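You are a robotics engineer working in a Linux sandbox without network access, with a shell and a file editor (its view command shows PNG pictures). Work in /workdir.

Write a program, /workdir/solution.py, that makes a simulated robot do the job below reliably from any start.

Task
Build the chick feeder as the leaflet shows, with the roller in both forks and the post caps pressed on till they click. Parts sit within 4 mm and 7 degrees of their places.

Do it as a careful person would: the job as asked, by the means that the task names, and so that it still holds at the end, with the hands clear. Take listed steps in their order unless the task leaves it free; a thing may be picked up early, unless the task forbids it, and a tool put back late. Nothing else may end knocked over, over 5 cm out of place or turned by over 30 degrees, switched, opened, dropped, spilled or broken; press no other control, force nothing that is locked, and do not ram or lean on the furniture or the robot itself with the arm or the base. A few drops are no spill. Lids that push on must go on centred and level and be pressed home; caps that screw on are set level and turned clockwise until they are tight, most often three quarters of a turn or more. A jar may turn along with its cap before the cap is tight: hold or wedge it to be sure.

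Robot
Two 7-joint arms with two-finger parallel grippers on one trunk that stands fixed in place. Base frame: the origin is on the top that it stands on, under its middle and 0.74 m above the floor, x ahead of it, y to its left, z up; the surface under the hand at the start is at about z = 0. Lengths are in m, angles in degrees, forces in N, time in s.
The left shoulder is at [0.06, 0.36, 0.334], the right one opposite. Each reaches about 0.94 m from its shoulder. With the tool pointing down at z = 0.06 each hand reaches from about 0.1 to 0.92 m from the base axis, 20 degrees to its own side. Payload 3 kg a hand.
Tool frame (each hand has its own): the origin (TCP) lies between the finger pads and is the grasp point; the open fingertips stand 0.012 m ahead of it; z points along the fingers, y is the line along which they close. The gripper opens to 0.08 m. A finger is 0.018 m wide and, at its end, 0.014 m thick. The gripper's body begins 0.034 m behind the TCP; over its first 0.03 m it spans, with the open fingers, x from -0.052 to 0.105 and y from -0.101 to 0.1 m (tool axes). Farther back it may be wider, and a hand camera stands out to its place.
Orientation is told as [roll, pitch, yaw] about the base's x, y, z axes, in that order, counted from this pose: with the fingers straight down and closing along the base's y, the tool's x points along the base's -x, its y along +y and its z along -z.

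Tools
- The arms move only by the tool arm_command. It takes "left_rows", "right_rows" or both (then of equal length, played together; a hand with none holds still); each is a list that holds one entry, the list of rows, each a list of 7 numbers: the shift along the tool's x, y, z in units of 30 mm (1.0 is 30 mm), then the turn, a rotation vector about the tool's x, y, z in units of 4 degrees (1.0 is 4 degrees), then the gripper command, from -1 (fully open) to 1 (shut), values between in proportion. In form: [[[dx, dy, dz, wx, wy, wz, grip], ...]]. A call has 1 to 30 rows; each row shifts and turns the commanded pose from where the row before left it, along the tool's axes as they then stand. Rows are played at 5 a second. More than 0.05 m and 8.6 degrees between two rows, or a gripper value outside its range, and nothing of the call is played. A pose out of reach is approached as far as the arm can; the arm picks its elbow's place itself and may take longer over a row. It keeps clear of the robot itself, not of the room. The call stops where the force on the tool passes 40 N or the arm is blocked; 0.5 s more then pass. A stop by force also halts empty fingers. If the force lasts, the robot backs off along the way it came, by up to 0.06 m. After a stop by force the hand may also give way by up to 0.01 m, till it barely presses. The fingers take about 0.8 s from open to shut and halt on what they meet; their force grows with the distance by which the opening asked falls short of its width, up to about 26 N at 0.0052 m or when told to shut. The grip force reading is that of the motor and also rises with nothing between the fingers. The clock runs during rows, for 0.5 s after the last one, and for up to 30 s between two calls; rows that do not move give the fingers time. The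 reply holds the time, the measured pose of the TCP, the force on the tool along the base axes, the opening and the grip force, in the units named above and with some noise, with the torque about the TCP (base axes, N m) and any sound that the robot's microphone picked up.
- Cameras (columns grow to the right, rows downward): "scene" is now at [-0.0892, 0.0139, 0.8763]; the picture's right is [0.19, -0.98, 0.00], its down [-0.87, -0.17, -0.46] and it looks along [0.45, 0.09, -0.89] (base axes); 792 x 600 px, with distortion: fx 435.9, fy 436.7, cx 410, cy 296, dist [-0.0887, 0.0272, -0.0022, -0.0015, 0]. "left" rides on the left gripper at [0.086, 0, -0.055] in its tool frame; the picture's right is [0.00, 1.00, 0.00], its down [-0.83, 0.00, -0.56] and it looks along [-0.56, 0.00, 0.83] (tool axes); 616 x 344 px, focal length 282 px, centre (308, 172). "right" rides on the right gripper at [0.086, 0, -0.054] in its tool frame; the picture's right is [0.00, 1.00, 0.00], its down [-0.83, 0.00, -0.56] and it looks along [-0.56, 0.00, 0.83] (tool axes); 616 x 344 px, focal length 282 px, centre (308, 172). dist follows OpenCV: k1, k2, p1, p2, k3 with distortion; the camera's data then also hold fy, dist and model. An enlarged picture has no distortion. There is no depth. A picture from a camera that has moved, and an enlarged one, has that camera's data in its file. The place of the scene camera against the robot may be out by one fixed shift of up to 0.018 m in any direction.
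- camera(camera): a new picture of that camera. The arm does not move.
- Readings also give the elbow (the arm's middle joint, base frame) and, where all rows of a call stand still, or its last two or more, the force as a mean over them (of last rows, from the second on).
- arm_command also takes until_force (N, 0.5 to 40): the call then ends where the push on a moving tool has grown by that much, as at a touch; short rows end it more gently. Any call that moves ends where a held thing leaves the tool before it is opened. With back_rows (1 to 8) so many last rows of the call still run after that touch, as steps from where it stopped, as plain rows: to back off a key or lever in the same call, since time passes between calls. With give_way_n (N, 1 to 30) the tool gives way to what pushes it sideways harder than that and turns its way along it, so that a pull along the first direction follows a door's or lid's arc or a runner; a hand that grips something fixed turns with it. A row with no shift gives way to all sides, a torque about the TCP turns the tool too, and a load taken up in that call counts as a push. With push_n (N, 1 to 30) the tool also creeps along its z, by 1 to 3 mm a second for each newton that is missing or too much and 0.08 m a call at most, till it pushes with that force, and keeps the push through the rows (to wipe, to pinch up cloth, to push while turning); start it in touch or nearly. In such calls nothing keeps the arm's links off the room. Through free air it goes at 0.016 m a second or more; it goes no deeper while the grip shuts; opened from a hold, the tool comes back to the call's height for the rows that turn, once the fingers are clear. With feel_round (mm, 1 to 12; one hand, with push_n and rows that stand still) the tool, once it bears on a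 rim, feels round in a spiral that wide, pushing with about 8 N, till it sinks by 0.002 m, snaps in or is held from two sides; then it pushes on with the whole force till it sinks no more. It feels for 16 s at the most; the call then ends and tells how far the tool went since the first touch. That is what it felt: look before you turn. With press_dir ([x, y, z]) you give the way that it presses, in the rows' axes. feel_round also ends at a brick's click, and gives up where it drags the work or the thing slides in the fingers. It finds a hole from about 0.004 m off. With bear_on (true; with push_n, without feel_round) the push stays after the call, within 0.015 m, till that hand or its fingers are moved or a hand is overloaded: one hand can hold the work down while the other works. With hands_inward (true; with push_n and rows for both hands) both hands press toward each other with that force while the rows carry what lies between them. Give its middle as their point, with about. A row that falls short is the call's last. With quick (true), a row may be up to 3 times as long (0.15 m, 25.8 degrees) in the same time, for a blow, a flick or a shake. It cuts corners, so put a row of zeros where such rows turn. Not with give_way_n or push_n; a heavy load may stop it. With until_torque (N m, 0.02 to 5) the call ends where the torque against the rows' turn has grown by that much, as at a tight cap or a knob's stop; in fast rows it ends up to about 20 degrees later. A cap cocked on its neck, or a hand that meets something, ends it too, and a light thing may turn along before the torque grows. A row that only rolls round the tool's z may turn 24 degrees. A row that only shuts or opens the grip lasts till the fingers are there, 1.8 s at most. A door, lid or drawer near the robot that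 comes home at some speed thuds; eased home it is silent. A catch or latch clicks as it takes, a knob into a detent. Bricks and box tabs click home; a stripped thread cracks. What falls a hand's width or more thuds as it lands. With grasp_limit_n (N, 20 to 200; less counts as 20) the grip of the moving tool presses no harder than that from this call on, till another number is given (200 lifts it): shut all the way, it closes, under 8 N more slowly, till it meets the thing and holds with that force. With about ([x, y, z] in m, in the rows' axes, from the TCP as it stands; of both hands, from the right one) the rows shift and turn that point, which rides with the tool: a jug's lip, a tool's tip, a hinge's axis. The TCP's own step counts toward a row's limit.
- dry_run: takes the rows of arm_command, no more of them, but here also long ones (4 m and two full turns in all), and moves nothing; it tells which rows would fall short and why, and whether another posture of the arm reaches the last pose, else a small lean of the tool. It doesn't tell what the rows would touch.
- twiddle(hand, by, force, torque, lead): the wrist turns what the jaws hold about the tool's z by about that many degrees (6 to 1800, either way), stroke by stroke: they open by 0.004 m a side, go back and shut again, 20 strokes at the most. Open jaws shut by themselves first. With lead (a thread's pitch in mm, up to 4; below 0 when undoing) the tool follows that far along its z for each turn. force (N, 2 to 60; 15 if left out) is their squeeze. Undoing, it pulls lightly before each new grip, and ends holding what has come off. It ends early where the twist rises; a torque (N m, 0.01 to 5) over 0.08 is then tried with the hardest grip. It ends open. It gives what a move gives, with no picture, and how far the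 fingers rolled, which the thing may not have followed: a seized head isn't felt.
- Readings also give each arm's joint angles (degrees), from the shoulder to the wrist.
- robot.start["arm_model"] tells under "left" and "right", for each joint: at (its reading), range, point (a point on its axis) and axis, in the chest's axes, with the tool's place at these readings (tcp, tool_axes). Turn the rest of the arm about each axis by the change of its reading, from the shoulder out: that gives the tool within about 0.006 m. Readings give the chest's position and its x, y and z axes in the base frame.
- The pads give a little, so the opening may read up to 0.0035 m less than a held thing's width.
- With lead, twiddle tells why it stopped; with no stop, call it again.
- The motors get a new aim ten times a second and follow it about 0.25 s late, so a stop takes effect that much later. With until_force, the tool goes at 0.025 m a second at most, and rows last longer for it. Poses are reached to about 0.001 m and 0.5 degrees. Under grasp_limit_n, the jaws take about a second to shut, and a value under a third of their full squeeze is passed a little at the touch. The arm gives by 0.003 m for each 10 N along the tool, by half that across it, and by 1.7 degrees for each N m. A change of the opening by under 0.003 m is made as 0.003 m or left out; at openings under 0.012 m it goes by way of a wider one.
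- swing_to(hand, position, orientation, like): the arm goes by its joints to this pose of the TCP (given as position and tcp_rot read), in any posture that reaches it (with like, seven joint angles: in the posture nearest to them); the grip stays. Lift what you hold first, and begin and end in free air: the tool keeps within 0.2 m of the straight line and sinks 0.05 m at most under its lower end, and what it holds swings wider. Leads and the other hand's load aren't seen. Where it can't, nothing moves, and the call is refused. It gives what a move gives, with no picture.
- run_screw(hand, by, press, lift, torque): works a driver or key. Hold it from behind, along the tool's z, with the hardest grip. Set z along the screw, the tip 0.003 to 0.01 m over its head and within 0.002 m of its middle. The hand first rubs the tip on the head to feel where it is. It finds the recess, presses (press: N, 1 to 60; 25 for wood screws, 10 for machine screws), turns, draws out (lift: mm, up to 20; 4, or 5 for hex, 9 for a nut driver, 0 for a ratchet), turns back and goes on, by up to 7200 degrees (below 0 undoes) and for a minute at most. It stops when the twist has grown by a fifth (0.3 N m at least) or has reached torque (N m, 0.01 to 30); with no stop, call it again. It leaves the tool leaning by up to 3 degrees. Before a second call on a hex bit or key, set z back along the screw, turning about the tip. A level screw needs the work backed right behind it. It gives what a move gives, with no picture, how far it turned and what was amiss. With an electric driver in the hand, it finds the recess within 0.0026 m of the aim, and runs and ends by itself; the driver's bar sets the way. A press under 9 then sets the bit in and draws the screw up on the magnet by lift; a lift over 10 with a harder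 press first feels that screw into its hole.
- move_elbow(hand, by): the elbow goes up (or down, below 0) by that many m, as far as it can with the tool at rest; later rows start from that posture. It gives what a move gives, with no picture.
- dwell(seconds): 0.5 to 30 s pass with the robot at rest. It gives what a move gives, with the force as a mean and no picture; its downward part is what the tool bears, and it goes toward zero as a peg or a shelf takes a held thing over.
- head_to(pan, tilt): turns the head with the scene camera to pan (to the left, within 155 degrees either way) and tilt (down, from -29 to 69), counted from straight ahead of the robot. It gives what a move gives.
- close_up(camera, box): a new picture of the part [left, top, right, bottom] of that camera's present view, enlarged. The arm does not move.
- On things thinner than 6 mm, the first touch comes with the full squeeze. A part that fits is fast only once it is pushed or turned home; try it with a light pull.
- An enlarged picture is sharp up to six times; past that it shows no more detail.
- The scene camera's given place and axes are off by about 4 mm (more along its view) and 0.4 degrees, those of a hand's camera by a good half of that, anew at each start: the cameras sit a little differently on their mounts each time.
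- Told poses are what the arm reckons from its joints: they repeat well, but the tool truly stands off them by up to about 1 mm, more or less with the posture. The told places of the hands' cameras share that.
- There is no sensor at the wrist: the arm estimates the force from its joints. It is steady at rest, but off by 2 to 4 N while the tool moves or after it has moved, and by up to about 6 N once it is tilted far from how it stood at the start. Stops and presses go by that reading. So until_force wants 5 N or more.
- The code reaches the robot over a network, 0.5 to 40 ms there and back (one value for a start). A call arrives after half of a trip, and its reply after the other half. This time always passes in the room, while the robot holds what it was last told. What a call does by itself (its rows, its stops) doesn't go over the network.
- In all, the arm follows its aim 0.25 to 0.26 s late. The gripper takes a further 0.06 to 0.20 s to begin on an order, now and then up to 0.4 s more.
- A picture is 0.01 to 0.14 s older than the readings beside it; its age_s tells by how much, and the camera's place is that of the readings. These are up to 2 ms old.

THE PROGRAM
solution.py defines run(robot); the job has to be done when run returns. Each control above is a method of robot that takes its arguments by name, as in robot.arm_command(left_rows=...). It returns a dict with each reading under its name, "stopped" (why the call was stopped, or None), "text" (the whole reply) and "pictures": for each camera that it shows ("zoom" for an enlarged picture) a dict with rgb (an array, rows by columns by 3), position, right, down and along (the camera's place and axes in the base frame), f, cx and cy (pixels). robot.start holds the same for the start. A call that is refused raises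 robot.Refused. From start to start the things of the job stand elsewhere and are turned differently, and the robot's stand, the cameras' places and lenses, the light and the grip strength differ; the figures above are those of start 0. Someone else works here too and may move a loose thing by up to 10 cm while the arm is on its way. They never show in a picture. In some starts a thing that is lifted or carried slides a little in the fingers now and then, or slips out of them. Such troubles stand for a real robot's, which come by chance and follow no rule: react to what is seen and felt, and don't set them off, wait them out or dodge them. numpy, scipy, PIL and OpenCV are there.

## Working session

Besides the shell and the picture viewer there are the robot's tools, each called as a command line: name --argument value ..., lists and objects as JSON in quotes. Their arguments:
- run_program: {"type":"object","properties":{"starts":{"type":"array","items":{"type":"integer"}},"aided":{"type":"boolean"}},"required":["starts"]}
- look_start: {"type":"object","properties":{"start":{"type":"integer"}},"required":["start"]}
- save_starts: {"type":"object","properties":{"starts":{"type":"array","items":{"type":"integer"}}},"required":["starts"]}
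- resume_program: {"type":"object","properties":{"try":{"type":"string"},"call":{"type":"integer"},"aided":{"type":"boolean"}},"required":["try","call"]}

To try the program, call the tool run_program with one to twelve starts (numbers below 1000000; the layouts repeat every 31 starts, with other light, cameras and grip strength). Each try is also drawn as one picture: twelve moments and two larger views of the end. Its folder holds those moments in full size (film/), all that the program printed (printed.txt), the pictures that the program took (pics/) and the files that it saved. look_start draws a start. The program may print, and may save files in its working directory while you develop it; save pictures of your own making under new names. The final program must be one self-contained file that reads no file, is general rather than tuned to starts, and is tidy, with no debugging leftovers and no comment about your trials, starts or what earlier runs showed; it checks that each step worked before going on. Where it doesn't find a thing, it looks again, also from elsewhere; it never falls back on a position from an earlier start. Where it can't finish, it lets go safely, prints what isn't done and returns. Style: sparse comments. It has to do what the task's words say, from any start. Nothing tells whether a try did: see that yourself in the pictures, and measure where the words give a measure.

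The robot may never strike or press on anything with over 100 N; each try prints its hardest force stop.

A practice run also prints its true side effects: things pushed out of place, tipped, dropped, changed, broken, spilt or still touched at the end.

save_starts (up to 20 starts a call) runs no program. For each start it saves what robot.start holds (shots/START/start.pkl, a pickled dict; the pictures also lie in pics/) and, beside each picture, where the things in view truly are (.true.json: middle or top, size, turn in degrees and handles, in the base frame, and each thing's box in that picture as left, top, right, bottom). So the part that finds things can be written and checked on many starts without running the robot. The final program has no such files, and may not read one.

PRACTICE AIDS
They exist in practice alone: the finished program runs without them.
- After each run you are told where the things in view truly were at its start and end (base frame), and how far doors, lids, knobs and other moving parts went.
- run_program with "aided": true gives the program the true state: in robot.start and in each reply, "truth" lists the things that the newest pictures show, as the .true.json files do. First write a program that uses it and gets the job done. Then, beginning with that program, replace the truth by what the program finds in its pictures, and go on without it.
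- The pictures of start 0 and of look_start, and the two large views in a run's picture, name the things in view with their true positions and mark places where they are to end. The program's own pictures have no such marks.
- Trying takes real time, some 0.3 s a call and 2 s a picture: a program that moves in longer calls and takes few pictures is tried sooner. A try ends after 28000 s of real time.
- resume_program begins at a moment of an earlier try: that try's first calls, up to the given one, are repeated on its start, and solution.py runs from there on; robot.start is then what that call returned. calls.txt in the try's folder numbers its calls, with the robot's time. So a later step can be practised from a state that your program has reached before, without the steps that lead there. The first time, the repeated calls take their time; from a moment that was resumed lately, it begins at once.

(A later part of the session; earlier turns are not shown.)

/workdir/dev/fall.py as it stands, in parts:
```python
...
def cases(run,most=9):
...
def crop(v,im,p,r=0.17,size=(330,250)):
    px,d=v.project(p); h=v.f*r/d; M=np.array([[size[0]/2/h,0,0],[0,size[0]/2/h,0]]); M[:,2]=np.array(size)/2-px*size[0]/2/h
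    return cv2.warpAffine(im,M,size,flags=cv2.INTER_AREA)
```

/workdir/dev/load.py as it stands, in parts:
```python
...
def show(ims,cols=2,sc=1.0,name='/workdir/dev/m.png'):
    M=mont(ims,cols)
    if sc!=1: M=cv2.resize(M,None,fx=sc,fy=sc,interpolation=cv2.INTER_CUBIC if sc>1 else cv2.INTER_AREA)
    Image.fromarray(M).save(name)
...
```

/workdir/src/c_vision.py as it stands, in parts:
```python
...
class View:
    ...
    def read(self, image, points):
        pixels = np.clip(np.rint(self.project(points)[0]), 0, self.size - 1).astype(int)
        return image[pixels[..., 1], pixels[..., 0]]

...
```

```bash
cd /workdir && sed -n 1,330p src/h_job.py
```

```text
# ---------------------------------------------------------------- the job

ATTEMPTS = 8
RESTARTS = 12


class Moved(Trouble):
    """The part is no longer where it was seen."""


class Blocked(Trouble):
    """The hand cannot get there."""


class Step:
    """A part's place on the base in mm, and how far above that place it starts to go in."""

    def __init__(self, shape, x, z, entry):
        self.shape, self.place, self.entry = shape, shift(x * MM, 0, z * MM), entry * MM
        self.hover = self.entry + 0.04 + 0.4 * shape.half[0]  # a long part may have tipped in the fingers
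        self.part = None


def leaflet_steps():
    return ([Step(TROUGH, 0, -7, 7)] + [Step(DIVIDER, x, -4, 37) for x in DIVIDER_AT]
            + [Step(HOOP, x, -22, 22) for x in HOOP_AT] + [Step(POST, x, -24, 24) for x in POST_AT]
            + [Step(ROLLER, 0, 98, 36)] + [Step(CAP, x, 113, 8) for x in POST_AT])


def nearest_twin(shape, T, like):
    return min((T @ twin for twin in shape.twins), key=lambda option: apart(option, like)[1])


class Job:
    def __init__(self, robot):
        self.rig, self.steps = Rig(robot), leaflet_steps()
        self.room, self.planner, self.lost = None, None, {}

    # ---- getting about

    def swing(self, hand, q, T=None, splits=4):
        """Swings to the posture q; in halves where the tool's way bows too far or the robot finds no way."""
        tools = hand.arm.place(np.linspace(hand.q, q, 9))[0]
        T, path = tools[-1] if T is None else T, tools[:, :3, 3]
        bow = np.linalg.norm(path - np.linspace(path[0], path[-1], 9), axis=1).max()
        if not splits or (bow < 0.15 and path[:, 2].min() > min(path[0, 2], path[-1, 2]) - 0.035):
            try:
                return self.rig.swing(hand, T, q)
            except Refusal:
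                if apart(hand.T, T)[0] < 0.12 and bow < 0.01 and np.abs(q - hand.q).max() < 40:
                    return self.rig.go(hand, T)
                if not splits:
                    raise
        self.swing(hand, (hand.q + q) / 2, splits=splits - 1)
        self.swing(hand, q, T, splits - 1)

    def travel(self, hand, T, q):
        """Swings to the pose T in the posture q."""
        refused = []
        while len(refused) < 5:
            route = next(self.planner.routes(hand, q, refused), None)
            if route is None:
                break
            try:
                for via in route:
                    self.swing(hand, via, T if via is route[-1] else None)
                return
            except Refusal:
                refused.append(np.array([hand.q, via]))
        raise Blocked(f"there is no clear way for the {hand.name} arm")

    def park(self, *hands):
        for hand in hands:
            if apart(hand.T, hand.park[0])[0] > 0.02:
                self.travel(hand, *hand.park)

    def peek(self, hands, points, distance, headings, slant=34, come_back=False):
        """A picture of the points from a hand's camera, or None where no hand gets there."""
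        for hand, T, q in itertools.islice(self.planner.vantages(hands, points, distance, headings, slant), 3):
            start = hand.aim, hand.q
            try:
                self.travel(hand, T, q)
            except Blocked:
                continue
            view = self.rig.look(hand.name)
            if come_back:
                self.travel(hand, *start)
            return view
        return None

    # ---- finding things

    def survey(self):
        rig = self.rig
        for hand in rig.hands:
            rig.glide(hand, raised(hand.T, max(0.0, 0.45 - hand.T[2, 3])), step=0.04)
            rig.swing(hand, *hand.park)
        for pan, tilt in ((0, 62), (12, 58), (-12, 58)):
            rig.robot.head_to(pan=pan, tilt=tilt)
            view = rig.overview()
            self.room = Room(rig.trunk, *table_top(view))
            bases = find(BASE, view, self.room.on_table, most=2)
            if bases and bases[0].support > 0.6:
                break
        else:
            raise Trouble("the base was not found")
        rig.mounts.add(view, bases[0])
        view.T = view.told @ rig.mounts.mend["scene"]
        self.planner, self.room.base = Planner(rig, self.room), rig.mounts.base
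        view.balance = rig.balance["scene"] = colour_balance(view, self.room.base)
        for fit in find(LEAFLET, view, self.room.on_table):
            self.room.fixed += [(LEAFLET, fit.T), (STAND, fit.T @ spin(y=-29))]
        self.spot(view)
        self.calibrate()
        self.search()
        view.T = view.told @ rig.mounts.mend["scene"]
        self.anchor(view)
        self.room.fixed += fixtures(view, self.room.things(), self.room.on_table)

    def calibrate(self):
        """Both hands look at the bare base from several sides, which tells how each camera sits."""
        rig, room = self.rig, self.room
        for hand in rig.hands:
            seen = 0
            for distance, heading in ((0.26, 90), (0.2, 0), (0.2, 180), (0.3, 270)):
                points = carry(room.base, grid((-60, 60), (-40, 40), 3))
                view = self.peek([hand], points, distance, [heading + heading_of(room.base) % 180 - 90])
                if view is None:
                    continue
                doubt = spread(3, 0.5) if seen else spread((10, 10, 4), (0.5, 0.5, 1))
                fit = Fit(BASE, room.base, doubt, [view], room.beside_base(), tries=300)
                if fit.support > 0.55:
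                    rig.mounts.add(view, fit)
                    rig.balance.setdefault(hand.name, colour_balance(view, fit.T))
                    seen += 1
                    self.settle(rig.mounts.base)
            if not seen:
                raise Trouble(f"the {hand.name} camera did not see the base")
            self.park(hand)

    def settle(self, base):
        """Moves all that the head has seen along with the base, to where the hands see it."""
        room = self.room
        change = shift(*(base - room.base)[:2, 3]) @ pose(room.base[:3, 3]) @ spin(
            z=heading_of(base) - heading_of(room.base)) @ pose(-room.base[:3, 3])
        room.base, room.fixed = base, [(shape, change @ T) for shape, T in room.fixed]
        for part in room.parts:
            part.T = change @ part.T

    def missing(self, shape):
        return sum(step.shape is shape for step in self.steps) - sum(p.shape is shape for p in self.room.parts)

    def spot(self, view):
        """Takes note of the missing parts that the picture shows."""
        room = self.room
        view.blockers += [(shape, T) for shape, T in room.fixed if shape is LEAFLET]
        for shape in GRASPS:
            if self.missing(shape):
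                for fit in find(shape, view, room.on_table, room.things(), self.missing(shape)):
                    room.parts.append(Part(shape, fit.T, LOOKS[shape].rest[2, 3]))
                    rack = pose((*fit.T[:2, 3], 0)) @ spin(z=heading_of(fit.T))
                    if shape in RACKS and all(apart(rack, T)[0] > 0.02 for _, T in room.fixed):
                        room.fixed.append((RACKS[shape], rack))

    def search(self):
        """Looks for missing parts with the hands' cameras, first where the head cannot see."""
        room = self.room
        spots = grid(np.arange(40, 800, 45), np.arange(-900, 900, 45), 10)
        spots = spots[room.on_table(spots) & (Solids(room.bounds + room.fixed).distance(spots) > 0.01)]
        worth = np.where(Solids(self.rig.head.blockers + room.things()).hide(self.rig.head.eye, spots), 1.0, 0.02)
        worth *= np.where(spots[:, 0] < 0.55, 1.0, 0.1)
        for _ in range(24):
            if not any(self.missing(shape) for shape in GRASPS):
                return
            close = cdist(spots, spots) < 0.12
            best = (close @ worth + 0.1 * worth).argmax()
            view = self.peek(self.rig.hands, spots[best] + grid(0, 0, (0, 10, 20)), 0.3, np.random.default_rng(best).permutation(12) * 30)
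            worth[close[best]] *= 0.5
            if view is not None:
                self.spot(view)
                pixels, depth = view.project(spots)
                hidden = Solids(view.blockers + room.things()).hide(view.eye, spots)
                worth[view.shows(pixels, 25) & (depth < 0.42) & ~hidden] *= 0.02

    def review(self):
        """Looks over the table again, forgets the parts that have gone from their places and finds them anew."""
        room = self.room
        self.park(*self.rig.hands)
        view = self.rig.overview()
        self.anchor(view)
        for part in [p for shape in GRASPS for p in room.loose(shape)]:
            around = Solids(view.blockers + room.things(part))
            hidden = around.hide(view.eye, carry(part.T, LOOKS[part.shape].core)).mean()
            if part.rest is None or (hidden < 0.3 and tinge(part.shape, part.T, view, view.marks(LOOKS[part.shape].tint)) < 0.4):
                self.forget(part)
        if all(part.rest is not None for part in self.lost):
            self.spot(view)
        for part in self.lost:
            self.retrieve(part, view)
        self.spot(view)
        self.search()
        self.lost = {part: near for part, near in self.lost.items() if self.missing(part.shape)}

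    def retrieve(self, part, overview):
        """Looks from several sides round where a part was lost. One that has fallen may lie anyhow."""
        room, shape, views = self.room, part.shape, [overview]
        places = grid(np.arange(0, 900, 10), np.arange(-900, 900, 10), np.arange(10, 130, 10))
        places, near = places[room.on_table(places)], self.lost[part] * (1, 1, 0) + 0.03 * UP
        for heading in np.arange(6) * 130:
            if not self.missing(shape):
                return
            view = self.peek(self.rig.hands, near + grid((-40, 40), (-40, 40), 20), 0.3, [heading])
            if view is None:
                continue
            views.append(view)
            if part.rest is not None:
                self.spot(view)
            if len(views) > 3 and self.missing(shape):
                fit = find_fallen(shape, views, places, room.things(), part.T)
                near = carry(fit.T, shape.middle)
                if fit.support > 0.45 and (fit.supports > 0.35).sum() > 2:
                    room.parts.append(Part(shape, fit.T, None))
                    room.parts[-1].failed = part.failed
                    return

    def anchor(self, view, held=()):
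        """Corrects a picture's pose so that it shows the base where it is known to be."""
        room = self.room
        others = room.beside_base() + list(held)
        view.T = room.base @ inverse(Fit(BASE, room.base, spread(1.0, 0.1), [view], others, tries=30).T) @ view.T

    def forget(self, part, near=None):
        self.room.parts.remove(part)
        self.lost[part] = part.middle if near is None else near

    def sight(self, hand, part, views, doubt):
        """Adds a picture from the hand to the views and measures the loose part again."""
        shape, view, first = part.shape, self.rig.look(hand.name), not views
        views.append(view)
        if shape is ROLLER:
            views = [self.rig.close_up(carry(part.T, shape.corners))] + views
        part.settle()
        fit = Fit(shape, part.T, resting_doubt(shape, part.T, doubt), views, self.room.things(part))
        there = fit.supports[-1] > (0.52 if first else 0.44) - 0.25 * tinge(shape, fit.T, view, view.marks(LOOKS[shape].tint))
        if not there or (shape is ROLLER and fit.lengthwise < 0.25):
            self.forget(part)
            raise Moved(f"the {shape.name} has been moved")
        part.T = fit.T
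        return fit

    # ---- picking up

    def pick(self, plan):
        rig, planner, (_, part, hand, grasp, _) = self.rig, self.planner, plan
        self.park(rig.other(hand))
        part.failed.append((hand, grasp))
        found = planner.approach(hand, part.T @ grasp.T, grasp.opening, self.room.solids(), rig.other(hand).body(), give=2 * MM)
        if found is None:
            raise Trouble(f"the {part.shape.name} cannot be reached")
        _, way, q = found

        def over(height):
            return raised(part.T @ grasp.T, height, way)

        rig.jaws(hand, grasp.opening)
        self.travel(hand, over(HOVER), q)
        hand.way_out, views = hand.aim, []
        self.sight(hand, part, views, 3.0)
        for side in (-0.06, 0.06) * (grasp.width < 0.01):  # thin parts are seen edge on from straight above
            T = hand.aim @ shift(y=side)
            if planner.hand_gap(T, hand.width, self.room.solids()) > 0.01 and hand.arm.follow(hand.q, T) is not None:
                rig.go(hand, T)
                self.sight(hand, part, views, 2.0)
                rig.go(hand, over(HOVER - 0.02))
                break
        if planner.hand_gap(over(0), grasp.opening, self.room.solids()) < -1.5 * MM:
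            raise Moved(f"the {part.shape.name} lies otherwise than it seemed")
        rig.go(hand, over(0.035))
        self.sight(hand, part, views, 1.5)
        rig.trim(hand, over(0.035))
        if rig.glide(hand, raised(hand.aim, -0.035, way), step=0.004, until_force=7):
            raise Trouble(f"the fingers met something beside the {part.shape.name}")
        self.sight(hand, part, views, 1.0)
        rig.trim(hand, over(0))
        if apart(hand.T, over(0))[0] > 3 * MM:
            raise Trouble(f"the hand does not get to the {part.shape.name}")
        rig.jaws(hand, 0)
        if not -3.5 * MM < hand.width - grasp.width < 2.5 * MM:
            raise Trouble(f"the {part.shape.name} was not gripped well")
        hand.part, hand.held_width, part.held = part, hand.width, True
        miss = inverse(hand.T) @ part.T @ grasp.T
        hand.hold = shift(y=-miss[1, 3]) @ miss @ inverse(grasp.shut)  # the jaws centre the part
        lift = 0.008 if part.shape in (TROUGH, CAP) else 0.03
        if rig.glide(hand, raised(hand.aim, lift), step=0.006):
            hand.part, part.held = None, False
            raise Trouble(f"the {part.shape.name} does not come up")
        rig.go(hand, raised(hand.aim, HOVER - lift, way))
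        hand.way_out = None

    # ---- putting in

    def taker(self, step):
        """The step already done whose part takes this step's part, unless the base does."""
        takers = [s for s in self.steps if s.part and s.shape is {DIVIDER: TROUGH, CAP: POST}.get(step.shape)]
        return min(takers, key=lambda s: apart(s.place, step.place)[0], default=None)

    def seat(self, step, like=None):
        """Where the step's part belongs; of poses that look the same, the one most like the given one."""
        T, taker = self.room.base @ step.place, self.taker(step)
        if taker:
            T = nearest_twin(taker.shape, taker.part.T, self.room.base) @ inverse(taker.place) @ step.place
        return T if like is None else nearest_twin(step.shape, T, like)

    def seated(self, step, T, mm):
        """Whether the part at T is within that many mm of its place, with no corner standing higher than that."""
        seat, corners = self.seat(step, T), step.shape.corners
        distance, angle = apart(T, seat)
        return max(distance, *(carry(T, corners) - carry(seat, corners))[:, 2]) < mm * MM and angle < 5.5

    def watch(self, hand, step):
        """A picture of the held part from the side, by the other hand, if that gets there."""
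        T, side = hand.T @ hand.hold, heading_of(hand.T) + 90
        points = carry(T, step.shape.middle + step.shape.half * grid((-1, 1), (-1, 1), (-1, 0)) * 1100)
        view = self.peek([self.rig.other(hand)], points, 0.25, [side, side + 180], slant=55, come_back=True)
        return [view] if view else []

    def measure(self, hand, step, watched=False):
        """Looks at the held part and at its place from the hand, the head and perhaps the other hand."""
```

```bash
cd /workdir && sed -n 330,620p src/h_job.py; cat dev/t52.py dev/fall.py dev/xd.py dev/xs.py dev/s.sh dev/d.sh
```

```text
        """Looks at the held part and at its place from the hand, the head and perhaps the other hand."""
        rig, room, shape = self.rig, self.room, step.shape
        views = self.watch(hand, step) if watched else []
        T = hand.T @ hand.hold
        views[:0] = rig.look(hand.name), rig.close_up(np.vstack([carry(T, shape.corners), carry(room.base, BASE.corners)]))
        others = room.beside_base() + [(shape, T)]
        was = room.base
        room.base = Fit(BASE, was, spread((0.7, 0.7, 0.2), (0.05, 0.05, 0.15)), views[:1], others, tries=30).T
        for view in views[1:]:
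            self.anchor(view, [(shape, T)])
        for part in (part for part in room.parts if part.built):
            part.T = room.base @ inverse(was) @ part.T
        taker = self.taker(step)
        if taker:
            cov = spread((0.6, 0.6, 0.3), (0.05, 0.05, 0.3) if taker.shape is TROUGH else (0.3, 0.3, 0.7))
            taker.part.T = Fit(taker.shape, self.seat(taker), cov, views, room.things(taker.part) + [(shape, T)], tries=30).T
        fit = self.in_fingers(hand, views)
        if fit.support < 0.35:
            raise Trouble(f"the {shape.name} cannot be made out in the fingers")
        hand.hold = inverse(hand.T) @ fit.T

    def in_fingers(self, hand, views):
        """The best fit of the held part, which may have slid or tipped."""
        shape, fits = hand.part.shape, []
        edge_on = hand.width < 0.01 and len(views) < 3  # only a view from the side tells how a thin part has slid
        for doubt, tipped in ((0.5, 0), (2, 0), (6, 0), (12, 0), (6, 14), (6, -14), (6, 28), (6, -28)):
            if len(fits) > 2 and (edge_on or max(fit.support for fit in fits) > 0.62):
                break
            T, slip = hand.T @ spin(y=tipped) @ hand.hold, 0.3 if edge_on else doubt
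            cov = spread((slip, 0.3, slip), (2 + doubt if shape is HOOP else 0.3, min(slip, 6), 0.4), hand.T)
            arm = lever(T[:3, 3] - hand.T[:3, 3])
            fits.append(Fit(shape, T, arm @ cov @ arm.T, views, self.room.things(), tries=int(30 + 40 * doubt)))
        return next(fit for fit in fits if fit.support > max(f.support for f in fits) - 0.03)

    def mouth(self, hand, step):
        """The pose in which the held part starts to go in."""
        return raised(self.seat(step, hand.T @ hand.hold), step.entry)

    def bring(self, hand, T):
        """Moves the held part to the pose T, finely."""
        target = T @ inverse(hand.hold)
        distance, angle = apart(hand.T, target)
        if (distance < 3 * MM and angle < 2) or not self.rig.glide(hand, target, step=0.005, until_force=8):
            self.rig.trim(hand, target, hand.hold[:3, 3])

    def height(self, hand, step):
        return (hand.T @ hand.hold)[2, 3] - self.seat(step)[2, 3]

    def lower(self, hand, step, to, force=6):
        """Lowers the held part to that height above its place. Tells whether it touched on the way."""
        down = self.height(hand, step) - to
        return bool(self.rig.glide(hand, raised(hand.aim, -down), step=0.0012, until_force=force))

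    def hook(self, hand, step, side):
        """From a touch on the rim: dips one corner of a square part, draws it against its mate, sets the part straight."""
        mouth = raised(self.mouth(hand, step), self.height(hand, step) - step.entry)
        outward = np.array([np.sign(mouth[:3, 0] @ (mouth - self.room.base)[:3, 3]), side, 0])
        corner = 13 * MM * outward * (1 if step.shape is POST else -1)

        def tilted(aside, depth, angle):
            lean = pose(corner + (aside * outward - depth * UP) * MM, turn(unit(np.cross(UP, corner)) * angle * DEG))
            return mouth @ lean @ shift(*-corner) @ inverse(hand.hold)

        self.rig.glide(hand, raised(hand.aim, 4 * MM))
        self.rig.glide(hand, tilted(-2, -3, 14), step=0.01)
        self.rig.trim(hand, tilted(-2, -3, 14), hand.hold[:3, 3])
        for stage in ((-2, 3.3, 14), (2, 3.3, 14), (2.3, 3.6, 7), (2.3, 4.2, 0), (0, 4.6, 0)):
            if self.rig.glide(hand, tilted(*stage), step=0.004, until_force=8):
                return

    def enter(self, hand, step, attempt):
        """Gets the held part a little way in. Tells whether it went."""
        def blocked():
            return self.height(hand, step) > step.entry - 3.3 * MM

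        self.bring(hand, raised(self.mouth(hand, step), 3 * MM))
        if self.lower(hand, step, step.entry - 6 * MM) and step.shape in (TROUGH, DIVIDER, HOOP):
            self.rig.feel(hand, push_n=10, feel_round=3 + attempt // 2)
        elif blocked() and step.shape in (POST, CAP):
            self.hook(hand, step, (-1) ** attempt)
        return not blocked()

    def insert(self, hand, step):
        rig = self.rig
        for attempt in range(ATTEMPTS):
            self.measure(hand, step)
            self.bring(hand, raised(self.mouth(hand, step), 4 * MM))
            hand.way_out = raised(hand.aim, 0.01)
            self.measure(hand, step, watched=attempt > 0)
            rig.heard = ""
            if self.enter(hand, step, attempt):
                self.lower(hand, step, -3 * MM, force=10)
                if step.shape is CAP and self.height(hand, step) < 3.5 * MM:
                    rig.glide(hand, raised(hand.aim, -12 * MM), step=0.001, until_force=24)
                if step.shape is CAP and rig.clicked():
                    return
                self.measure(hand, step)
                if self.seated(step, hand.T @ hand.hold, 7 if step.shape is HOOP else 4):
                    return
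            rig.glide(hand, raised(hand.aim, step.entry + 6 * MM - self.height(hand, step)), step=0.005)
        raise Trouble(f"the {step.shape.name} does not go in")

    def press(self, hand, step):
        """Presses a cap home with the shut fingertips."""
        rig = self.rig
        top = shift(*carry(self.seat(step), (0, 0, 18 * MM)) + UP * 12 * MM) @ spin(z=heading_of(hand.T) + 180) @ POINTING_DOWN
        rig.jaws(hand, 0)
        for force in (28, 36):
            rig.go(hand, raised(top, 0.01))
            rig.trim(hand, raised(top, 0.01))
            rig.glide(hand, raised(top, -0.014), step=0.001, until_force=force)
            if rig.clicked():
                break
        else:
            print("A cap sits on its post, but no click was heard.")
        rig.go(hand, raised(top, 0.06))

    def let_go(self, hand):
        part, hand.part = hand.part, None
        part.T, part.held, part.rest = hand.T @ hand.hold, False, None
        hand.way_out = raised(hand.aim, 0.06, hand.way)
        self.rig.jaws(hand, hand.held_width + 14 * MM)
        self.rig.go(hand, hand.way_out, step=0.015)
        hand.way_out = None
        return part

    def carry_to(self, hand, seats, height):
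        """Takes the held part to that height over the first of the seats that it can be brought to."""
        solids, other = self.room.solids(), self.rig.other(hand).body()
        for give, seat in itertools.product((0.0, 3 * MM), seats):
            T = seat @ inverse(hand.hold)
            found = self.planner.approach(hand, T, hand.width + 12 * MM, solids, other, height, give)
            if found:
                _, hand.way, q = found
                self.travel(hand, raised(T, height, hand.way), q)
                return seat
        raise Blocked(f"the {hand.part.shape.name} cannot be brought to its place")

    def set_down(self, hand, spots):
        spot = self.carry_to(hand, spots, 0.04)
        above = hand.aim
        self.rig.glide(hand, raised(spot @ inverse(hand.hold), -4 * MM), step=0.002, until_force=6)
        if (hand.T @ hand.hold)[2, 3] > spot[2, 3] + 8 * MM:
            self.rig.go(hand, above)
            raise Blocked(f"the {hand.part.shape.name} met something on its way down")
        if apart(spot, hand.part.T)[0] > 0.02:
            hand.part.failed = []
        self.let_go(hand).rest = spot[2, 3] if spot[2, 2] > 0.99 else None

    # ---- the steps

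    def seats(self, step):
        return [self.seat(step) @ twin for twin in step.shape.twins if twin[2, 2] > 0]

    def fetch(self, part, step, to_come=()):
        """Moves a part that is hard to get at to the open table. Tells whether there was a way."""
        tipping = part.shape is TROUGH and part.attitude is not UPRIGHT
        side = np.sign(part.T[2, 1]) * tipping  # it is set down on one edge, leaning so far that it tips upright
        lean = shift(y=-side * TROUGH.half[1]) @ spin(x=side * 52) @ shift(y=side * TROUGH.half[1])
        for attitude in [UPRIGHT] + [part.attitude] * (part.shape is POST):
            spots = [T @ lean for T in self.planner.free_spots(part, self.seats(step), step.hover, to_come, attitude)]
            plan = self.planner.plan(part, spots, 0.04, fine=False)
            if plan:
                self.pick(plan)
                self.set_down(plan.hand, [plan.seat] + spots)
                if tipping:
                    part.T, part.rest = part.T @ inverse(lean), 0.0
                return True
        return False

    def look_ahead(self):
        """Moves the roller and the caps aside in good time where the growing feeder would shut them in."""
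        for shape in (ROLLER, CAP):
            index = [step.shape for step in self.steps].index(shape)
            step, to_come = self.steps[index], [(s.shape, self.seat(s)) for s in self.steps[:index]]
            for part in self.room.loose(shape):
                if not part.handy and len(part.failed) < 3 and not self.steps[index - 1].part:
                    plan = self.planner.plan_ahead(part, self.seats(step), step.hover, to_come)
                    part.handy = bool(plan and plan.cost < 6) or self.fetch(part, step, to_come)

    def choose(self, step):
        """A plan for the step, if need be after moving a part to where it is easier to take."""
        for _ in range(3):
            parts = sorted(self.room.loose(step.shape), key=lambda p: np.linalg.norm(p.middle - self.seat(step)[:3, 3]))
            plans = (self.planner.plan(part, self.seats(step), step.hover) for part in parts)
            plans = list(itertools.islice(filter(None, plans), 2))
            if plans:
                return min(plans, key=lambda plan: plan.cost)
            if not any(self.fetch(part, step) for part in parts):
                break
        raise Trouble(f"no {step.shape.name} was found that can be taken")

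    def build(self, step):
        self.look_ahead()
        plan = self.choose(step)
        hand = plan.hand
        self.pick(plan)
        self.carry_to(hand, [plan.seat] + self.seats(step), step.hover)
        self.insert(hand, step)
        part = self.let_go(hand)
        if step.shape is CAP and not self.rig.clicked():
            self.press(hand, step)
        seat = self.seat(step, part.T)
        fit = Fit(step.shape, seat, spread(1.5, 2.0 if step.shape is HOOP else 0.7), [self.rig.look(hand.name)],
                  self.room.things(part))
        part.T = fit.T
        if step.shape is CAP and self.rig.clicked():
            part.T = seat
        elif fit.support < 0.3 or not self.seated(step, fit.T, 4):
            raise Trouble(f"the {step.shape.name} did not stay in its place")
        part.built, step.part = True, part

    def put_away(self, hand):
        """Puts what the hand holds back where it was, or else on the open table."""
        part = hand.part
        step = next(s for s in self.steps if s.shape is part.shape and not s.part)
        try:
            self.set_down(hand, [part.T] * (part.rest is not None))
        except Blocked:
            self.set_down(hand, self.planner.free_spots(part, self.seats(step), step.hover))

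    def free(self, hand):
        """Takes the hand out of where it is and empties it."""
        if hand.part and hand.empty():
            hand.part.rest = None
            self.forget(hand.part, carry(hand.T @ hand.hold, hand.part.shape.middle))
            hand.part = None
        if hand.way_out is not None:
            if not hand.part:
                self.rig.jaws(hand, max(hand.width + 12 * MM, OPEN * (1 - hand.grip) / 2))
            self.rig.glide(hand, hand.way_out, step=0.006)
            hand.way_out = None
        if hand.part:
            self.put_away(hand)

    def lay_down(self, hand):
        """Lowers what the hand still holds until it rests on something, and lets go."""
        if hand.part:
            self.rig.glide(hand, raised(hand.aim, -hand.T[2, 3]), step=0.005, until_force=6)
            self.let_go(hand)

    def complete(self, step):
        for attempt in range(RESTARTS):
            try:
                if attempt:
                    for hand in self.rig.hands:
                        self.free(hand)
                    self.review()
                return self.build(step)
            except Trouble:
                if attempt == RESTARTS - 1:
                    raise

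    def work(self):
        self.survey()
        for step in self.steps:
            self.complete(step)

    def leave(self):
        """Ends with both hands empty and clear of the work."""
        for action, hand in itertools.product((self.free, self.lay_down, self.park), self.rig.hands):
            try:
                action(hand)
            except (Trouble, self.rig.robot.Refused) as trouble:
                print(f"While clearing the hands: {trouble}.")


def run(robot):
    job = Job(robot)
    try:
        job.work()
    except (Trouble, robot.Refused) as trouble:
        print(f"Stopped: {trouble}.")
    job.leave()
    undone = [step.shape.name for step in job.steps if not step.part]
    print(f"Not done: {', '.join(undone)}." if undone else "The feeder is built.")
from fall import *
import time
for run in sys.argv[1:]:
    for c in cases(run):
        shape,views,others,j=c['shape'],c['views'],c['others'],c['job']; t=time.time()
        if shape is TROUGH and not os.environ.get('TR'): continue
        f=find_fallen(shape,views,c['places'],others,c['last']); print(run,shape.name,'%.2f'%f.support,np.round(f.supports,2),err(c,f.T),fmt(f.T),'%.1fs'%(time.time()-t))
        part=Part(shape,f.T,None); j.room.parts.append(part); step=next(s for s in j.steps if s.shape is shape and not s.part); t=time.time()
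        for h in j.rig.hands: h.T,h.q=h.park
        j.pick=lambda pl:print('   pick',pl.hand.name,'%.1f'%pl.cost,fmt(pl.grasp.attitude@pl.grasp.T@POINTING_DOWN),'to',fmt(pl.seat)); j.set_down=lambda *a:None
        pl=j.planner.plan(part,j.seats(step),step.hover)
        if pl: j.pick(pl)
        else: print('   fetch',j.fetch(part,step),'%.1fs'%(time.time()-t))
from off import *
NAMES={'trough':'feed trough','hoop':'wire hoop','divider':'trough divider','post':'forked post','roller':'guard roller','cap':'post cap'}
def pT(s):
    a=[float(x) for x in re.findall(r'-?\d+\.\d+',s)]; return shift(*np.array(a[:3])/1000)@spin(*a[3:6])
def cases(run,most=9):
    d=sorted(glob.glob(f'/workdir/runs/{run}/log.pkl'))[-1][:-7]; L=logof(run); out=[]; txt=open(d+'log.txt').read().split('\n'); fresh=False
    for i,l in enumerate(txt):
        if 'Dropped' in l or 'Moved' in l: fresh=True
        m=re.match(r'  RETRIEVE (\w+) pic (\d+) (\[.*\]) ',l)
        if not m or not fresh or len(out)>=most: continue
        fresh=False; sh=SH[m[1]]; k=int(m[2]); j=job_at(run,k,L)
        v=viewof(L[k-7]); v.sharpen([viewof(e) for e in L[k-6:k]],2.5); j.anchor(v); v.blockers+=[t for t in j.room.fixed if t[0] is LEAFLET]
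        views=[v]
        while k<len(L) and L[k]['tag'].startswith('retrieve') and L[k]['cam']!='scene' and len(views)<4: views.append(viewof(L[k])); k+=1
        tr=[x for e in L[int(m[2])-7:k] for x in e['truth'] or [] if x['name']==NAMES[m[1]]]; last=pT(m[3])
        known=[carry(T,s.middle) for s,T in j.room.things() if s is sh]
        tr=[x for x in tr if all(np.linalg.norm(x['centre']-c)>0.01 for c in known)]
        places=grid(np.arange(0,900,10),np.arange(-900,900,10),np.arange(10,130,10)); places=places[j.room.on_table(places)]
        out.append(dict(run=run,shape=sh,views=views,others=j.room.things(),last=last,truth=tr[-1] if tr else None,places=places,job=j))
    return out
def err(c,T):
    x=c['truth']; return 'none' if x is None else 'err %s tilt %.0f/%s'%(np.round((carry(T,c['shape'].middle)-x['centre'])*1000,1),np.arccos(np.clip(T[2,2],-1,1))/DEG,x['tilt'])
def crop(v,im,p,r=0.17,size=(330,250)):
    px,d=v.project(p); h=v.f*r/d; M=np.array([[size[0]/2/h,0,0],[0,size[0]/2/h,0]]); M[:,2]=np.array(size)/2-px*size[0]/2/h
    return cv2.warpAffine(im,M,size,flags=cv2.INTER_AREA)

# drop test: opens the jaws part of the way through a carry
DROPS={}; RNG=[]
_carry=Job.carry_to
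def _c(self,hand,seats,height):
    sh=hand.part.shape; STATE['key']=sum(bool(s.part) for s in self.steps); n=DROPS.get(STATE['key'],0)
    if not RNG: RNG.append(np.random.default_rng(int(abs(self.room.base[0,3])*1e6)))
    if n<DROP_COUNT.get(sh.name,0) and height>0.0401: STATE['drop']=True
    try: return _carry(self,hand,seats,height)
    finally: STATE['drop']=False
Job.carry_to=_c
_sw=Rig.swing
def _s(self,hand,T,q):
    if STATE.get('drop') and hand.part:
        STATE['drop']=False; sh=hand.part.shape; DROPS[STATE['key']]=DROPS.get(STATE['key'],0)+1
        f=RNG[0].uniform(0.1,0.8); q2=hand.q+f*(q-hand.q); _sw(self,hand,hand.arm.place(q2[None])[0][0],q2)
        say('  DROP',sh.name,'%.2f'%f,fT(hand.T@hand.hold)); self.jaws(hand,hand.width+0.006); self.robot.dwell(seconds=1); self.jaws(hand,0)
        raise Dropped('test drop')
    return _sw(self,hand,T,q)
Rig.swing=_s
RESTARTS=5

# short job: no dividers, only the outer hoops, no caps
_complete=Job.complete
def _cs(self,step):
    if step.shape in (DIVIDER,CAP) or (step.shape is HOOP and abs(step.place[0,3])<0.09): return
    try: _complete(self,step)
    except Trouble:
        if step.shape is not POST: raise
        say('  !! GAVE UP'); step.part=Part(POST,self.seat(step),None); step.part.built=True; self.room.parts.append(step.part)
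Job.complete=_cs
RESTARTS=4
#!/bin/sh
# s.sh RUNPREFIX : short summary of each log of that call
for d in /workdir/runs/$1*/; do echo "== $(basename $d) built $(grep -c BUILT $d/log.txt) snaps $(grep -c snap $d/log.txt) $(tail -1 $d/log.txt)"; grep -E "!!|REFUSED|FETCH|fetched|Error|enter [1-9]|enter . False|thud|missing \['" $d/log.txt | sed 's/^ *//' | cut -c1-${W:-110} | uniq -c | sed 's/^ *1 / /' | head -${N:-10}; done
#!/bin/sh
for d in /workdir/runs/$1*/; do echo "== $(basename $d) built $(grep -c BUILT $d/log.txt) $(tail -1 $d/log.txt)"; grep -E "DROP|fallen|!!|FETCH|fetched|Error" $d/log.txt | grep -v "test drop\|Refusal" | sed 's/^ *//' | cut -c1-${W:-150} | uniq -c | sed 's/^ *1 / /' | head -${N:-14}; done
```

```bash
cd /workdir && cat dev/t50.py; ls runs | grep -E "^03[567]" | tr '\n' ' '; dev/d.sh 037 | grep -E "==|post" | cut -c1-170 | head -70
```

```text
from fall import *
ims=[]
for run,i in [(a.split(':')[0],int(a.split(':')[1])) for a in sys.argv[1:]]:
    c=cases(run)[i]
    p=np.array(c['truth']['centre']); print(run,c['truth'])
    ims+=[crop(v,v.rgb,p,0.13,(280,200)) for v in c['views']]
    for v in c['views']:
        m=fresh_marks(c['shape'],v,c['others']); ims.append(crop(v,np.dstack([np.uint8((m+1)*127)]*3),p,0.13,(280,200)))
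show(ims,4,0.9)
035_start1 035_start2 035_start3 035_start4 035_start5 035_start6 035_start7 035_start78 036_start1 036_start2 036_start5 036_start7 036_start78 036_start8 037_start10 037_start11 037_start12 037_start13 037_start14 037_start9 == 037_start10 built 5 END t=458 calls 306 real 629 cpu 130
 DROP post 0.12 [399.1 366.8 109.7][-1.6 0.4 -87.9]
 fallen post pic 59 views 4 0.62 [0.59 0.62 0.63 0.65] [380.1 287.8 17.9][-90.1 32.7 -82.6] err[0.0 -0.8 -0.2] tilt 90 cpu 4.8
 FETCH post [380.1 287.8 17.9][-90.1 32.7 -82.6]
 !! Trouble no post was found that can be taken
 fallen post pic 79 views 4 0.61 [0.55 0.56 0.66 0.66] [379.9 288.3 17.4][89.6 -33.3 97.7] err[-0.2 -0.3 -0.2] tilt 90 cpu 4.7
 FETCH post [379.9 288.3 17.4][89.6 -33.3 97.7]
 !! Trouble no post was found that can be taken
 fallen post pic 89 views 4 0.62 [0.53 0.56 0.69 0.69] [380.1 288.4 17.9][-89.7 33.3 -82.4] err[-0.0 -0.3 0.2] tilt 90 cpu 4.8
 FETCH post [380.1 288.4 17.9][-89.7 33.3 -82.4]
 !! Trouble no post was found that can be taken
 fallen post pic 99 views 4 0.63 [0.56 0.58 0.74 0.63] [379.7 288.2 18.0][-89.9 33.5 -82.5] err[-0.4 -0.4 0.1] tilt 90 cpu 4.8
== 037_start11 built 5 END t=448 calls 302 real 613 cpu 112
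 DROP post 0.64 [435.1 10.3 166.5][0.3 -0.5 -88.3]
 fallen post pic 59 views 4 0.59 [0.44 0.69 0.75 0.53] [577.6 -3.7 14.0][-90.0 -3.7 148.6] err[-1.1 0.4 1.0] tilt 90 cpu 3.9
 FETCH post [577.6 -3.7 13.0][-90.0 0.0 148.6]
 !! Trouble no post was found that can be taken
 fallen post pic 79 views 4 0.51 [0.49 0.56 0.52 0.47] [578.4 -4.1 13.5][89.9 0.4 -31.3] err[-0.3 -0.0 0.7] tilt 90 cpu 4.7
 FETCH post [578.4 -4.1 13.0][90.0 0.0 -31.3]
 !! Trouble no post was found that can be taken
 fallen post pic 89 views 4 0.51 [0.45 0.58 0.50 0.51] [578.7 -3.9 13.2][89.8 -0.3 -31.3] err[0.0 0.2 0.5] tilt 90 cpu 4.7
 FETCH post [578.7 -3.9 13.0][90.0 0.0 -31.3]
 !! Trouble no post was found that can be taken
 fallen post pic 99 views 4 0.51 [0.49 0.57 0.51 0.47] [578.6 -4.1 13.4][89.8 0.4 -31.4] err[-0.1 0.0 0.7] tilt 90 cpu 5.3
== 037_start12 built 5 END t=781 calls 476 real 1058 cpu 242
 DROP post 0.27 [378.7 481.0 119.5][0.3 0.0 -90.0]
 fallen post pic 59 views 4 0.52 [0.48 0.50 0.51 0.58] [234.4 498.9 13.0][-2.3 -77.8 174.7] err[0.6 -0.5 0.4] tilt 102 cpu 4.4
 DROP post 0.22 [247.6 443.3 90.4][42.7 -60.6 119.2]
 fallen post pic 82 views 4 0.25 [0.32 0.26 0.21 0.27] [351.0 372.5 56.6][153.1 14.7 151.5] err[73.1 -5.5 -34.9] tilt 102 cpu 3.8
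 fallen post pic 83 views 5 0.25 [0.31 0.26 0.21 0.27 0.25] [350.7 372.6 56.7][153.0 14.9 151.1] err[73.1 -5.6 -34.8] tilt 102 cpu 4.7
 fallen post pic 84 views 6 0.21 [0.43 0.12 0.18 0.16 0.19 0.13] [355.9 370.9 55.8][148.7 -4.4 162.0] err[55.0 9.2 -35.0] tilt 102 cpu 6.0
 fallen post pic 85 views 7 0.72 [0.70 0.54 0.76 0.86 0.69 0.67 0.77] [369.9 364.7 42.8][155.7 -77.3 176.2] err[-0.5 -0.3 -0.7] tilt 102 cpu 7.9
 FETCH post [369.9 364.7 42.8][155.7 -77.3 176.2]
 !! Trouble no post was found that can be taken
 fallen post pic 95 views 4 0.63 [0.67 0.47 0.60 0.78] [370.0 365.0 43.0][155.3 -77.4 176.6] err[-0.4 -0.0 -0.4] tilt 102 cpu 3.5
 FETCH post [370.0 365.0 43.0][155.3 -77.4 176.6]
 !! Trouble no post was found that can be taken
== 037_start13 built 5 END t=589 calls 360 real 795 cpu 188
 DROP post 0.50 [408.4 -123.4 151.6][3.1 -8.8 -63.5]
 fallen post pic 64 views 4 0.66 [0.58 0.91 0.67 0.64] [266.8 -239.0 12.4][-93.7 89.4 8.1] err[0.0 -0.0 -0.7] tilt 90 cpu 4.7
 FETCH post [266.8 -239.0 13.0][-101.7 90.0 0.0]
 !! Trouble no post was found that can be taken
 fallen post pic 84 views 4 0.59 [0.60 0.65 0.54 0.59] [267.3 -238.5 12.4][75.2 -88.3 -153.4] err[0.5 0.4 -0.0] tilt 90 cpu 4.6
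 FETCH post [267.3 -238.5 13.0][-78.2 -90.0 0.0]
 !! Trouble no post was found that can be taken
 fallen post pic 94 views 4 0.60 [0.59 0.66 0.59 0.58] [267.2 -238.5 12.5][-78.0 88.1 23.7] err[0.5 0.5 -0.0] tilt 90 cpu 5.4
 FETCH post [267.2 -238.5 13.0][-101.7 90.0 0.0]
== 037_start14 built 5 END t=790 calls 434 real 981 cpu 245
 DROP post 0.36 [379.5 581.2 129.4][-0.0 -0.2 -90.4]
 fallen post pic 65 views 4 0.52 [0.49 0.48 0.58 0.61] [375.3 505.3 -13.8][-0.2 -0.2 88.7] err[0.1 0.0 -17.3] tilt 0 cpu 3.9
 !! Moved the post has been moved
 fallen post pic 86 views 4 0.24 [0.22 0.32 0.23 0.20] [381.8 471.5 2.2][-78.5 -67.1 -2.7] err[89.8 -49.9 -18.2] tilt 100 cpu 4.1
 fallen post pic 87 views 5 0.21 [0.19 0.29 0.14 0.08 0.33] [389.1 646.3 -58.6][28.5 27.5 -71.0] err[84.0 14.2 -28.1] tilt 100 cpu 5.1
 fallen post pic 88 views 6 0.28 [0.25 0.46 0.30 0.15 0.23 0.28] [385.3 475.5 12.5][-179.5 -80.6 91.5] err[100.8 -46.1 -25.4] tilt 100 cpu 5.3
 fallen post pic 89 views 7 0.22 [0.17 0.22 0.23 0.21 0.19 0.42 0.17] [383.9 478.2 9.1][89.7 -30.0 -169.2] err[88.5 -43.6 -16.5] tilt 100 cpu 6.2
 !! Trouble no post was found that can be taken
 fallen post pic 110 views 4 0.20 [0.19 0.36 0.21 0.04] [379.1 638.1 -39.3][-26.8 -33.3 105.9] err[75.4 1.9 -11.2] tilt 100 cpu 3.9
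 fallen post pic 111 views 5 0.23 [0.21 0.30 0.17 0.06 0.38] [385.6 654.4 -58.6][28.9 31.9 -75.7] err[77.9 20.2 -30.7] tilt 100 cpu 4.8
 fallen post pic 112 views 6 0.24 [0.20 0.31 0.16 0.26 0.27 0.28] [364.5 620.0 5.1][87.4 -12.2 7.4] err[91.2 -44.9 -17.7] tilt 100 cpu 5.4
 fallen post pic 113 views 7 0.27 [0.18 0.38 0.17 0.24 0.35 0.31 0.30] [366.7 620.4 6.7][-88.2 8.6 -174.3] err[91.6 -44.8 -17.1] tilt 100 cpu 7.5
== 037_start9 built 4 END t=620 calls 369 real 863 cpu 206
 DROP post 0.18 [356.1 327.7 91.1][-3.6 -0.7 -85.5]
 fallen post pic 77 views 4 0.63 [0.53 0.77 0.66 0.58] [334.0 284.2 44.0][123.9 -70.4 -89.9] err[-0.1 1.0 0.4] tilt 101 cpu 4.9
 !! Dropped the post slipped out of the fingers
 fallen post pic 90 views 4 0.63 [0.51 0.69 0.77 0.57] [374.8 430.8 3.2][-0.0 0.2 -89.6] err[-0.1 0.6 -0.3] tilt 0 cpu 5.1
 fallen post pic 93 views 4 0.63 [0.39 0.68 0.76 0.71] [334.1 284.1 44.0][125.9 -71.0 -91.8] err[0.2 0.7 0.2] tilt 101 cpu 5.0
 !! Dropped the post slipped out of the fingers
 fallen post pic 106 views 4 0.60 [0.49 0.69 0.74 0.51] [374.1 430.2 3.1][-0.1 -0.1 -88.6] err[-0.7 0.3 -0.4] tilt 0 cpu 4.5
 fallen post pic 109 views 4 0.65 [0.43 0.69 0.79 0.72] [334.1 284.2 43.8][125.6 -70.9 -91.4] err[0.1 0.8 -0.1] tilt 101 cpu 4.3
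 FETCH post [334.1 284.2 43.8][125.6 -70.9 -91.4]
```

```bash
cd /workdir/dev && cat > t53.py <<'EOF'
from fall import *
ims=[]
for run,i in [(a.split(':')[0],int(a.split(':')[1])) for a in sys.argv[1:]]:
    c=cases(run)[i]
    p=np.array(c['truth']['centre'])
    for v in c['views']:
        rgb = cv2.GaussianBlur(v.rgb.astype(np.float32), (0, 0), 0.8) * np.float32(v.balance)
        hsv=cv2.cvtColor(rgb,cv2.COLOR_RGB2HSV)
        print(run,v.camera,np.round(v.read(hsv,p+np.array([[0,0,0.008]])),2))
        ims.append(crop(v,v.rgb,p,0.13,(280,200)))
    for v in c['views']:
        rgb = cv2.GaussianBlur(v.rgb.astype(np.float32), (0, 0), 0.8) * np.float32(v.balance)
        hsv=cv2.cvtColor(rgb,cv2.COLOR_RGB2HSV)
        ims.append(crop(v,np.uint8(np.dstack([np.clip(hsv[...,0]/60*255,0,255),hsv[...,1]*255,0*hsv[...,2]])),p,0.13,(280,200)))
show(ims,4,0.8)
EOF
python t53.py 037_start14:1 037_start12:1
```

```text
037_start14 scene [[23.68  0.65 95.33]]
037_start14 left [[ 21.37   0.58 108.33]]
037_start14 left [[ 20.88   0.49 112.79]]
037_start14 left [[23.36  0.68 94.91]]
037_start12 scene [[28.12  0.74 66.49]]
037_start12 right [[29.04  0.91 64.37]]
037_start12 right [[22.47  0.69 67.79]]
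037_start12 left [[28.91  0.87 71.91]]
```

View /workdir/dev/m.png

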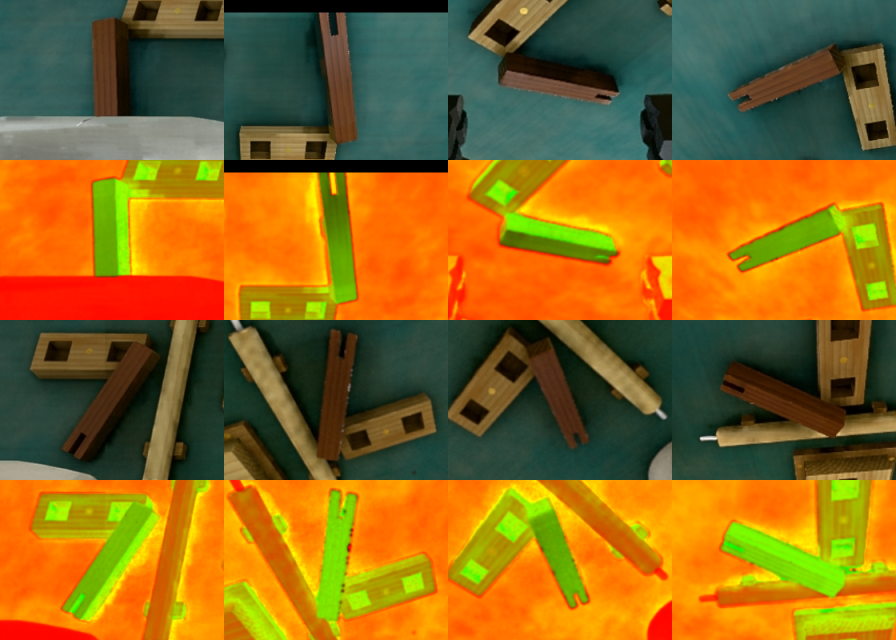

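```bash
cd /workdir; cat dev/off.py; ls dev
```

```text
from lg import *
import re
class FakeRobot:
    Refused=Exception
    def __init__(s,st): s.start=st
ALL={s.name:s for s in (BASE,TROUGH,DIVIDER,HOOP,POST,ROLLER,CAP,LEAFLET,STAND)}; ALL.update({'rack '+k.name:v for k,v in RACKS.items()})
def job_at(run,pic,L=None):
    """the job as it stood at that logged picture"""
    L=L or logof(run); e=L[pic]; d=sorted(glob.glob(f'/workdir/runs/{run}/log.pkl'))[-1][:-7]
    calls=sorted(int(re.findall(r'state_(\d+)',f)[0]) for f in glob.glob(d+'state_*.pkl')); c=max([x for x in calls if x<=e['call']] or calls[:1])
    st=pickle.load(open(d+'state_%d.pkl'%c,'rb'))
    j=Job(FakeRobot(start(0))); rig=j.rig; j.room=r=Room(rig.trunk,st['low'],st['high']); j.planner=Planner(rig,r); r.base=e['base']; r.fixed=[(ALL[n] if isinstance(n,str) else Shape('fixture',n),T) for n,T in st['fixed']]
    for n,T,b,h in e['parts']:
        p=Part(ALL[n],T,None); p.rest=None if b else LOOKS[p.shape].rest[2,3]; p.built,p.held=b,h; r.parts.append(p)
        if b: min((s for s in j.steps if s.shape is p.shape),key=lambda s:apart(r.base@s.place,T)[0]).part=p
    for h in rig.hands:
        h.T,h.width,h.q,n,h.hold=e['hands'][h.name]; h.aim=h.T
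        h.part=next((p for p in r.parts if p.held and p.shape.name==n),None)
    vars(rig.mounts).update(st['mounts']); rig.balance=st['balance']
    return j
build.sh
d.sh
dbg.py
ed.py
exlib.py
fall.py
l.sh
lg.py
load.py
m.png
m1.png
m2.png
m3.png
ml.py
mont.py
mp.py
ms
mset.py
off.py
plot.py
rect.py
res.sh
s.sh
t1.py
t10.py
t11.py
t12.py
t13.py
t14.py
t15.py
t16.py
t17.py
t18.py
t19.py
t2.py
t20.py
t21.py
t22.py
t23.py
t24.py
t25.py
t3.py
t30.py
t31.py
t32.py
t33.py
t34.py
t35.py
t36.py
t4.py
t40.py
t41.py
t42.py
t43.py
t44.py
t5.py
t50.py
t51.py
t52.py
t53.py
t6.py
t7.py
t8.py
t9.py
top.py
tr.sh
truth.py
x1.py
x2.py
x3.py
x4.py
x5.py
x6.py
x7.py
x8.py
x9.py
xd.py
xh.py
xs.py
z1.py
```

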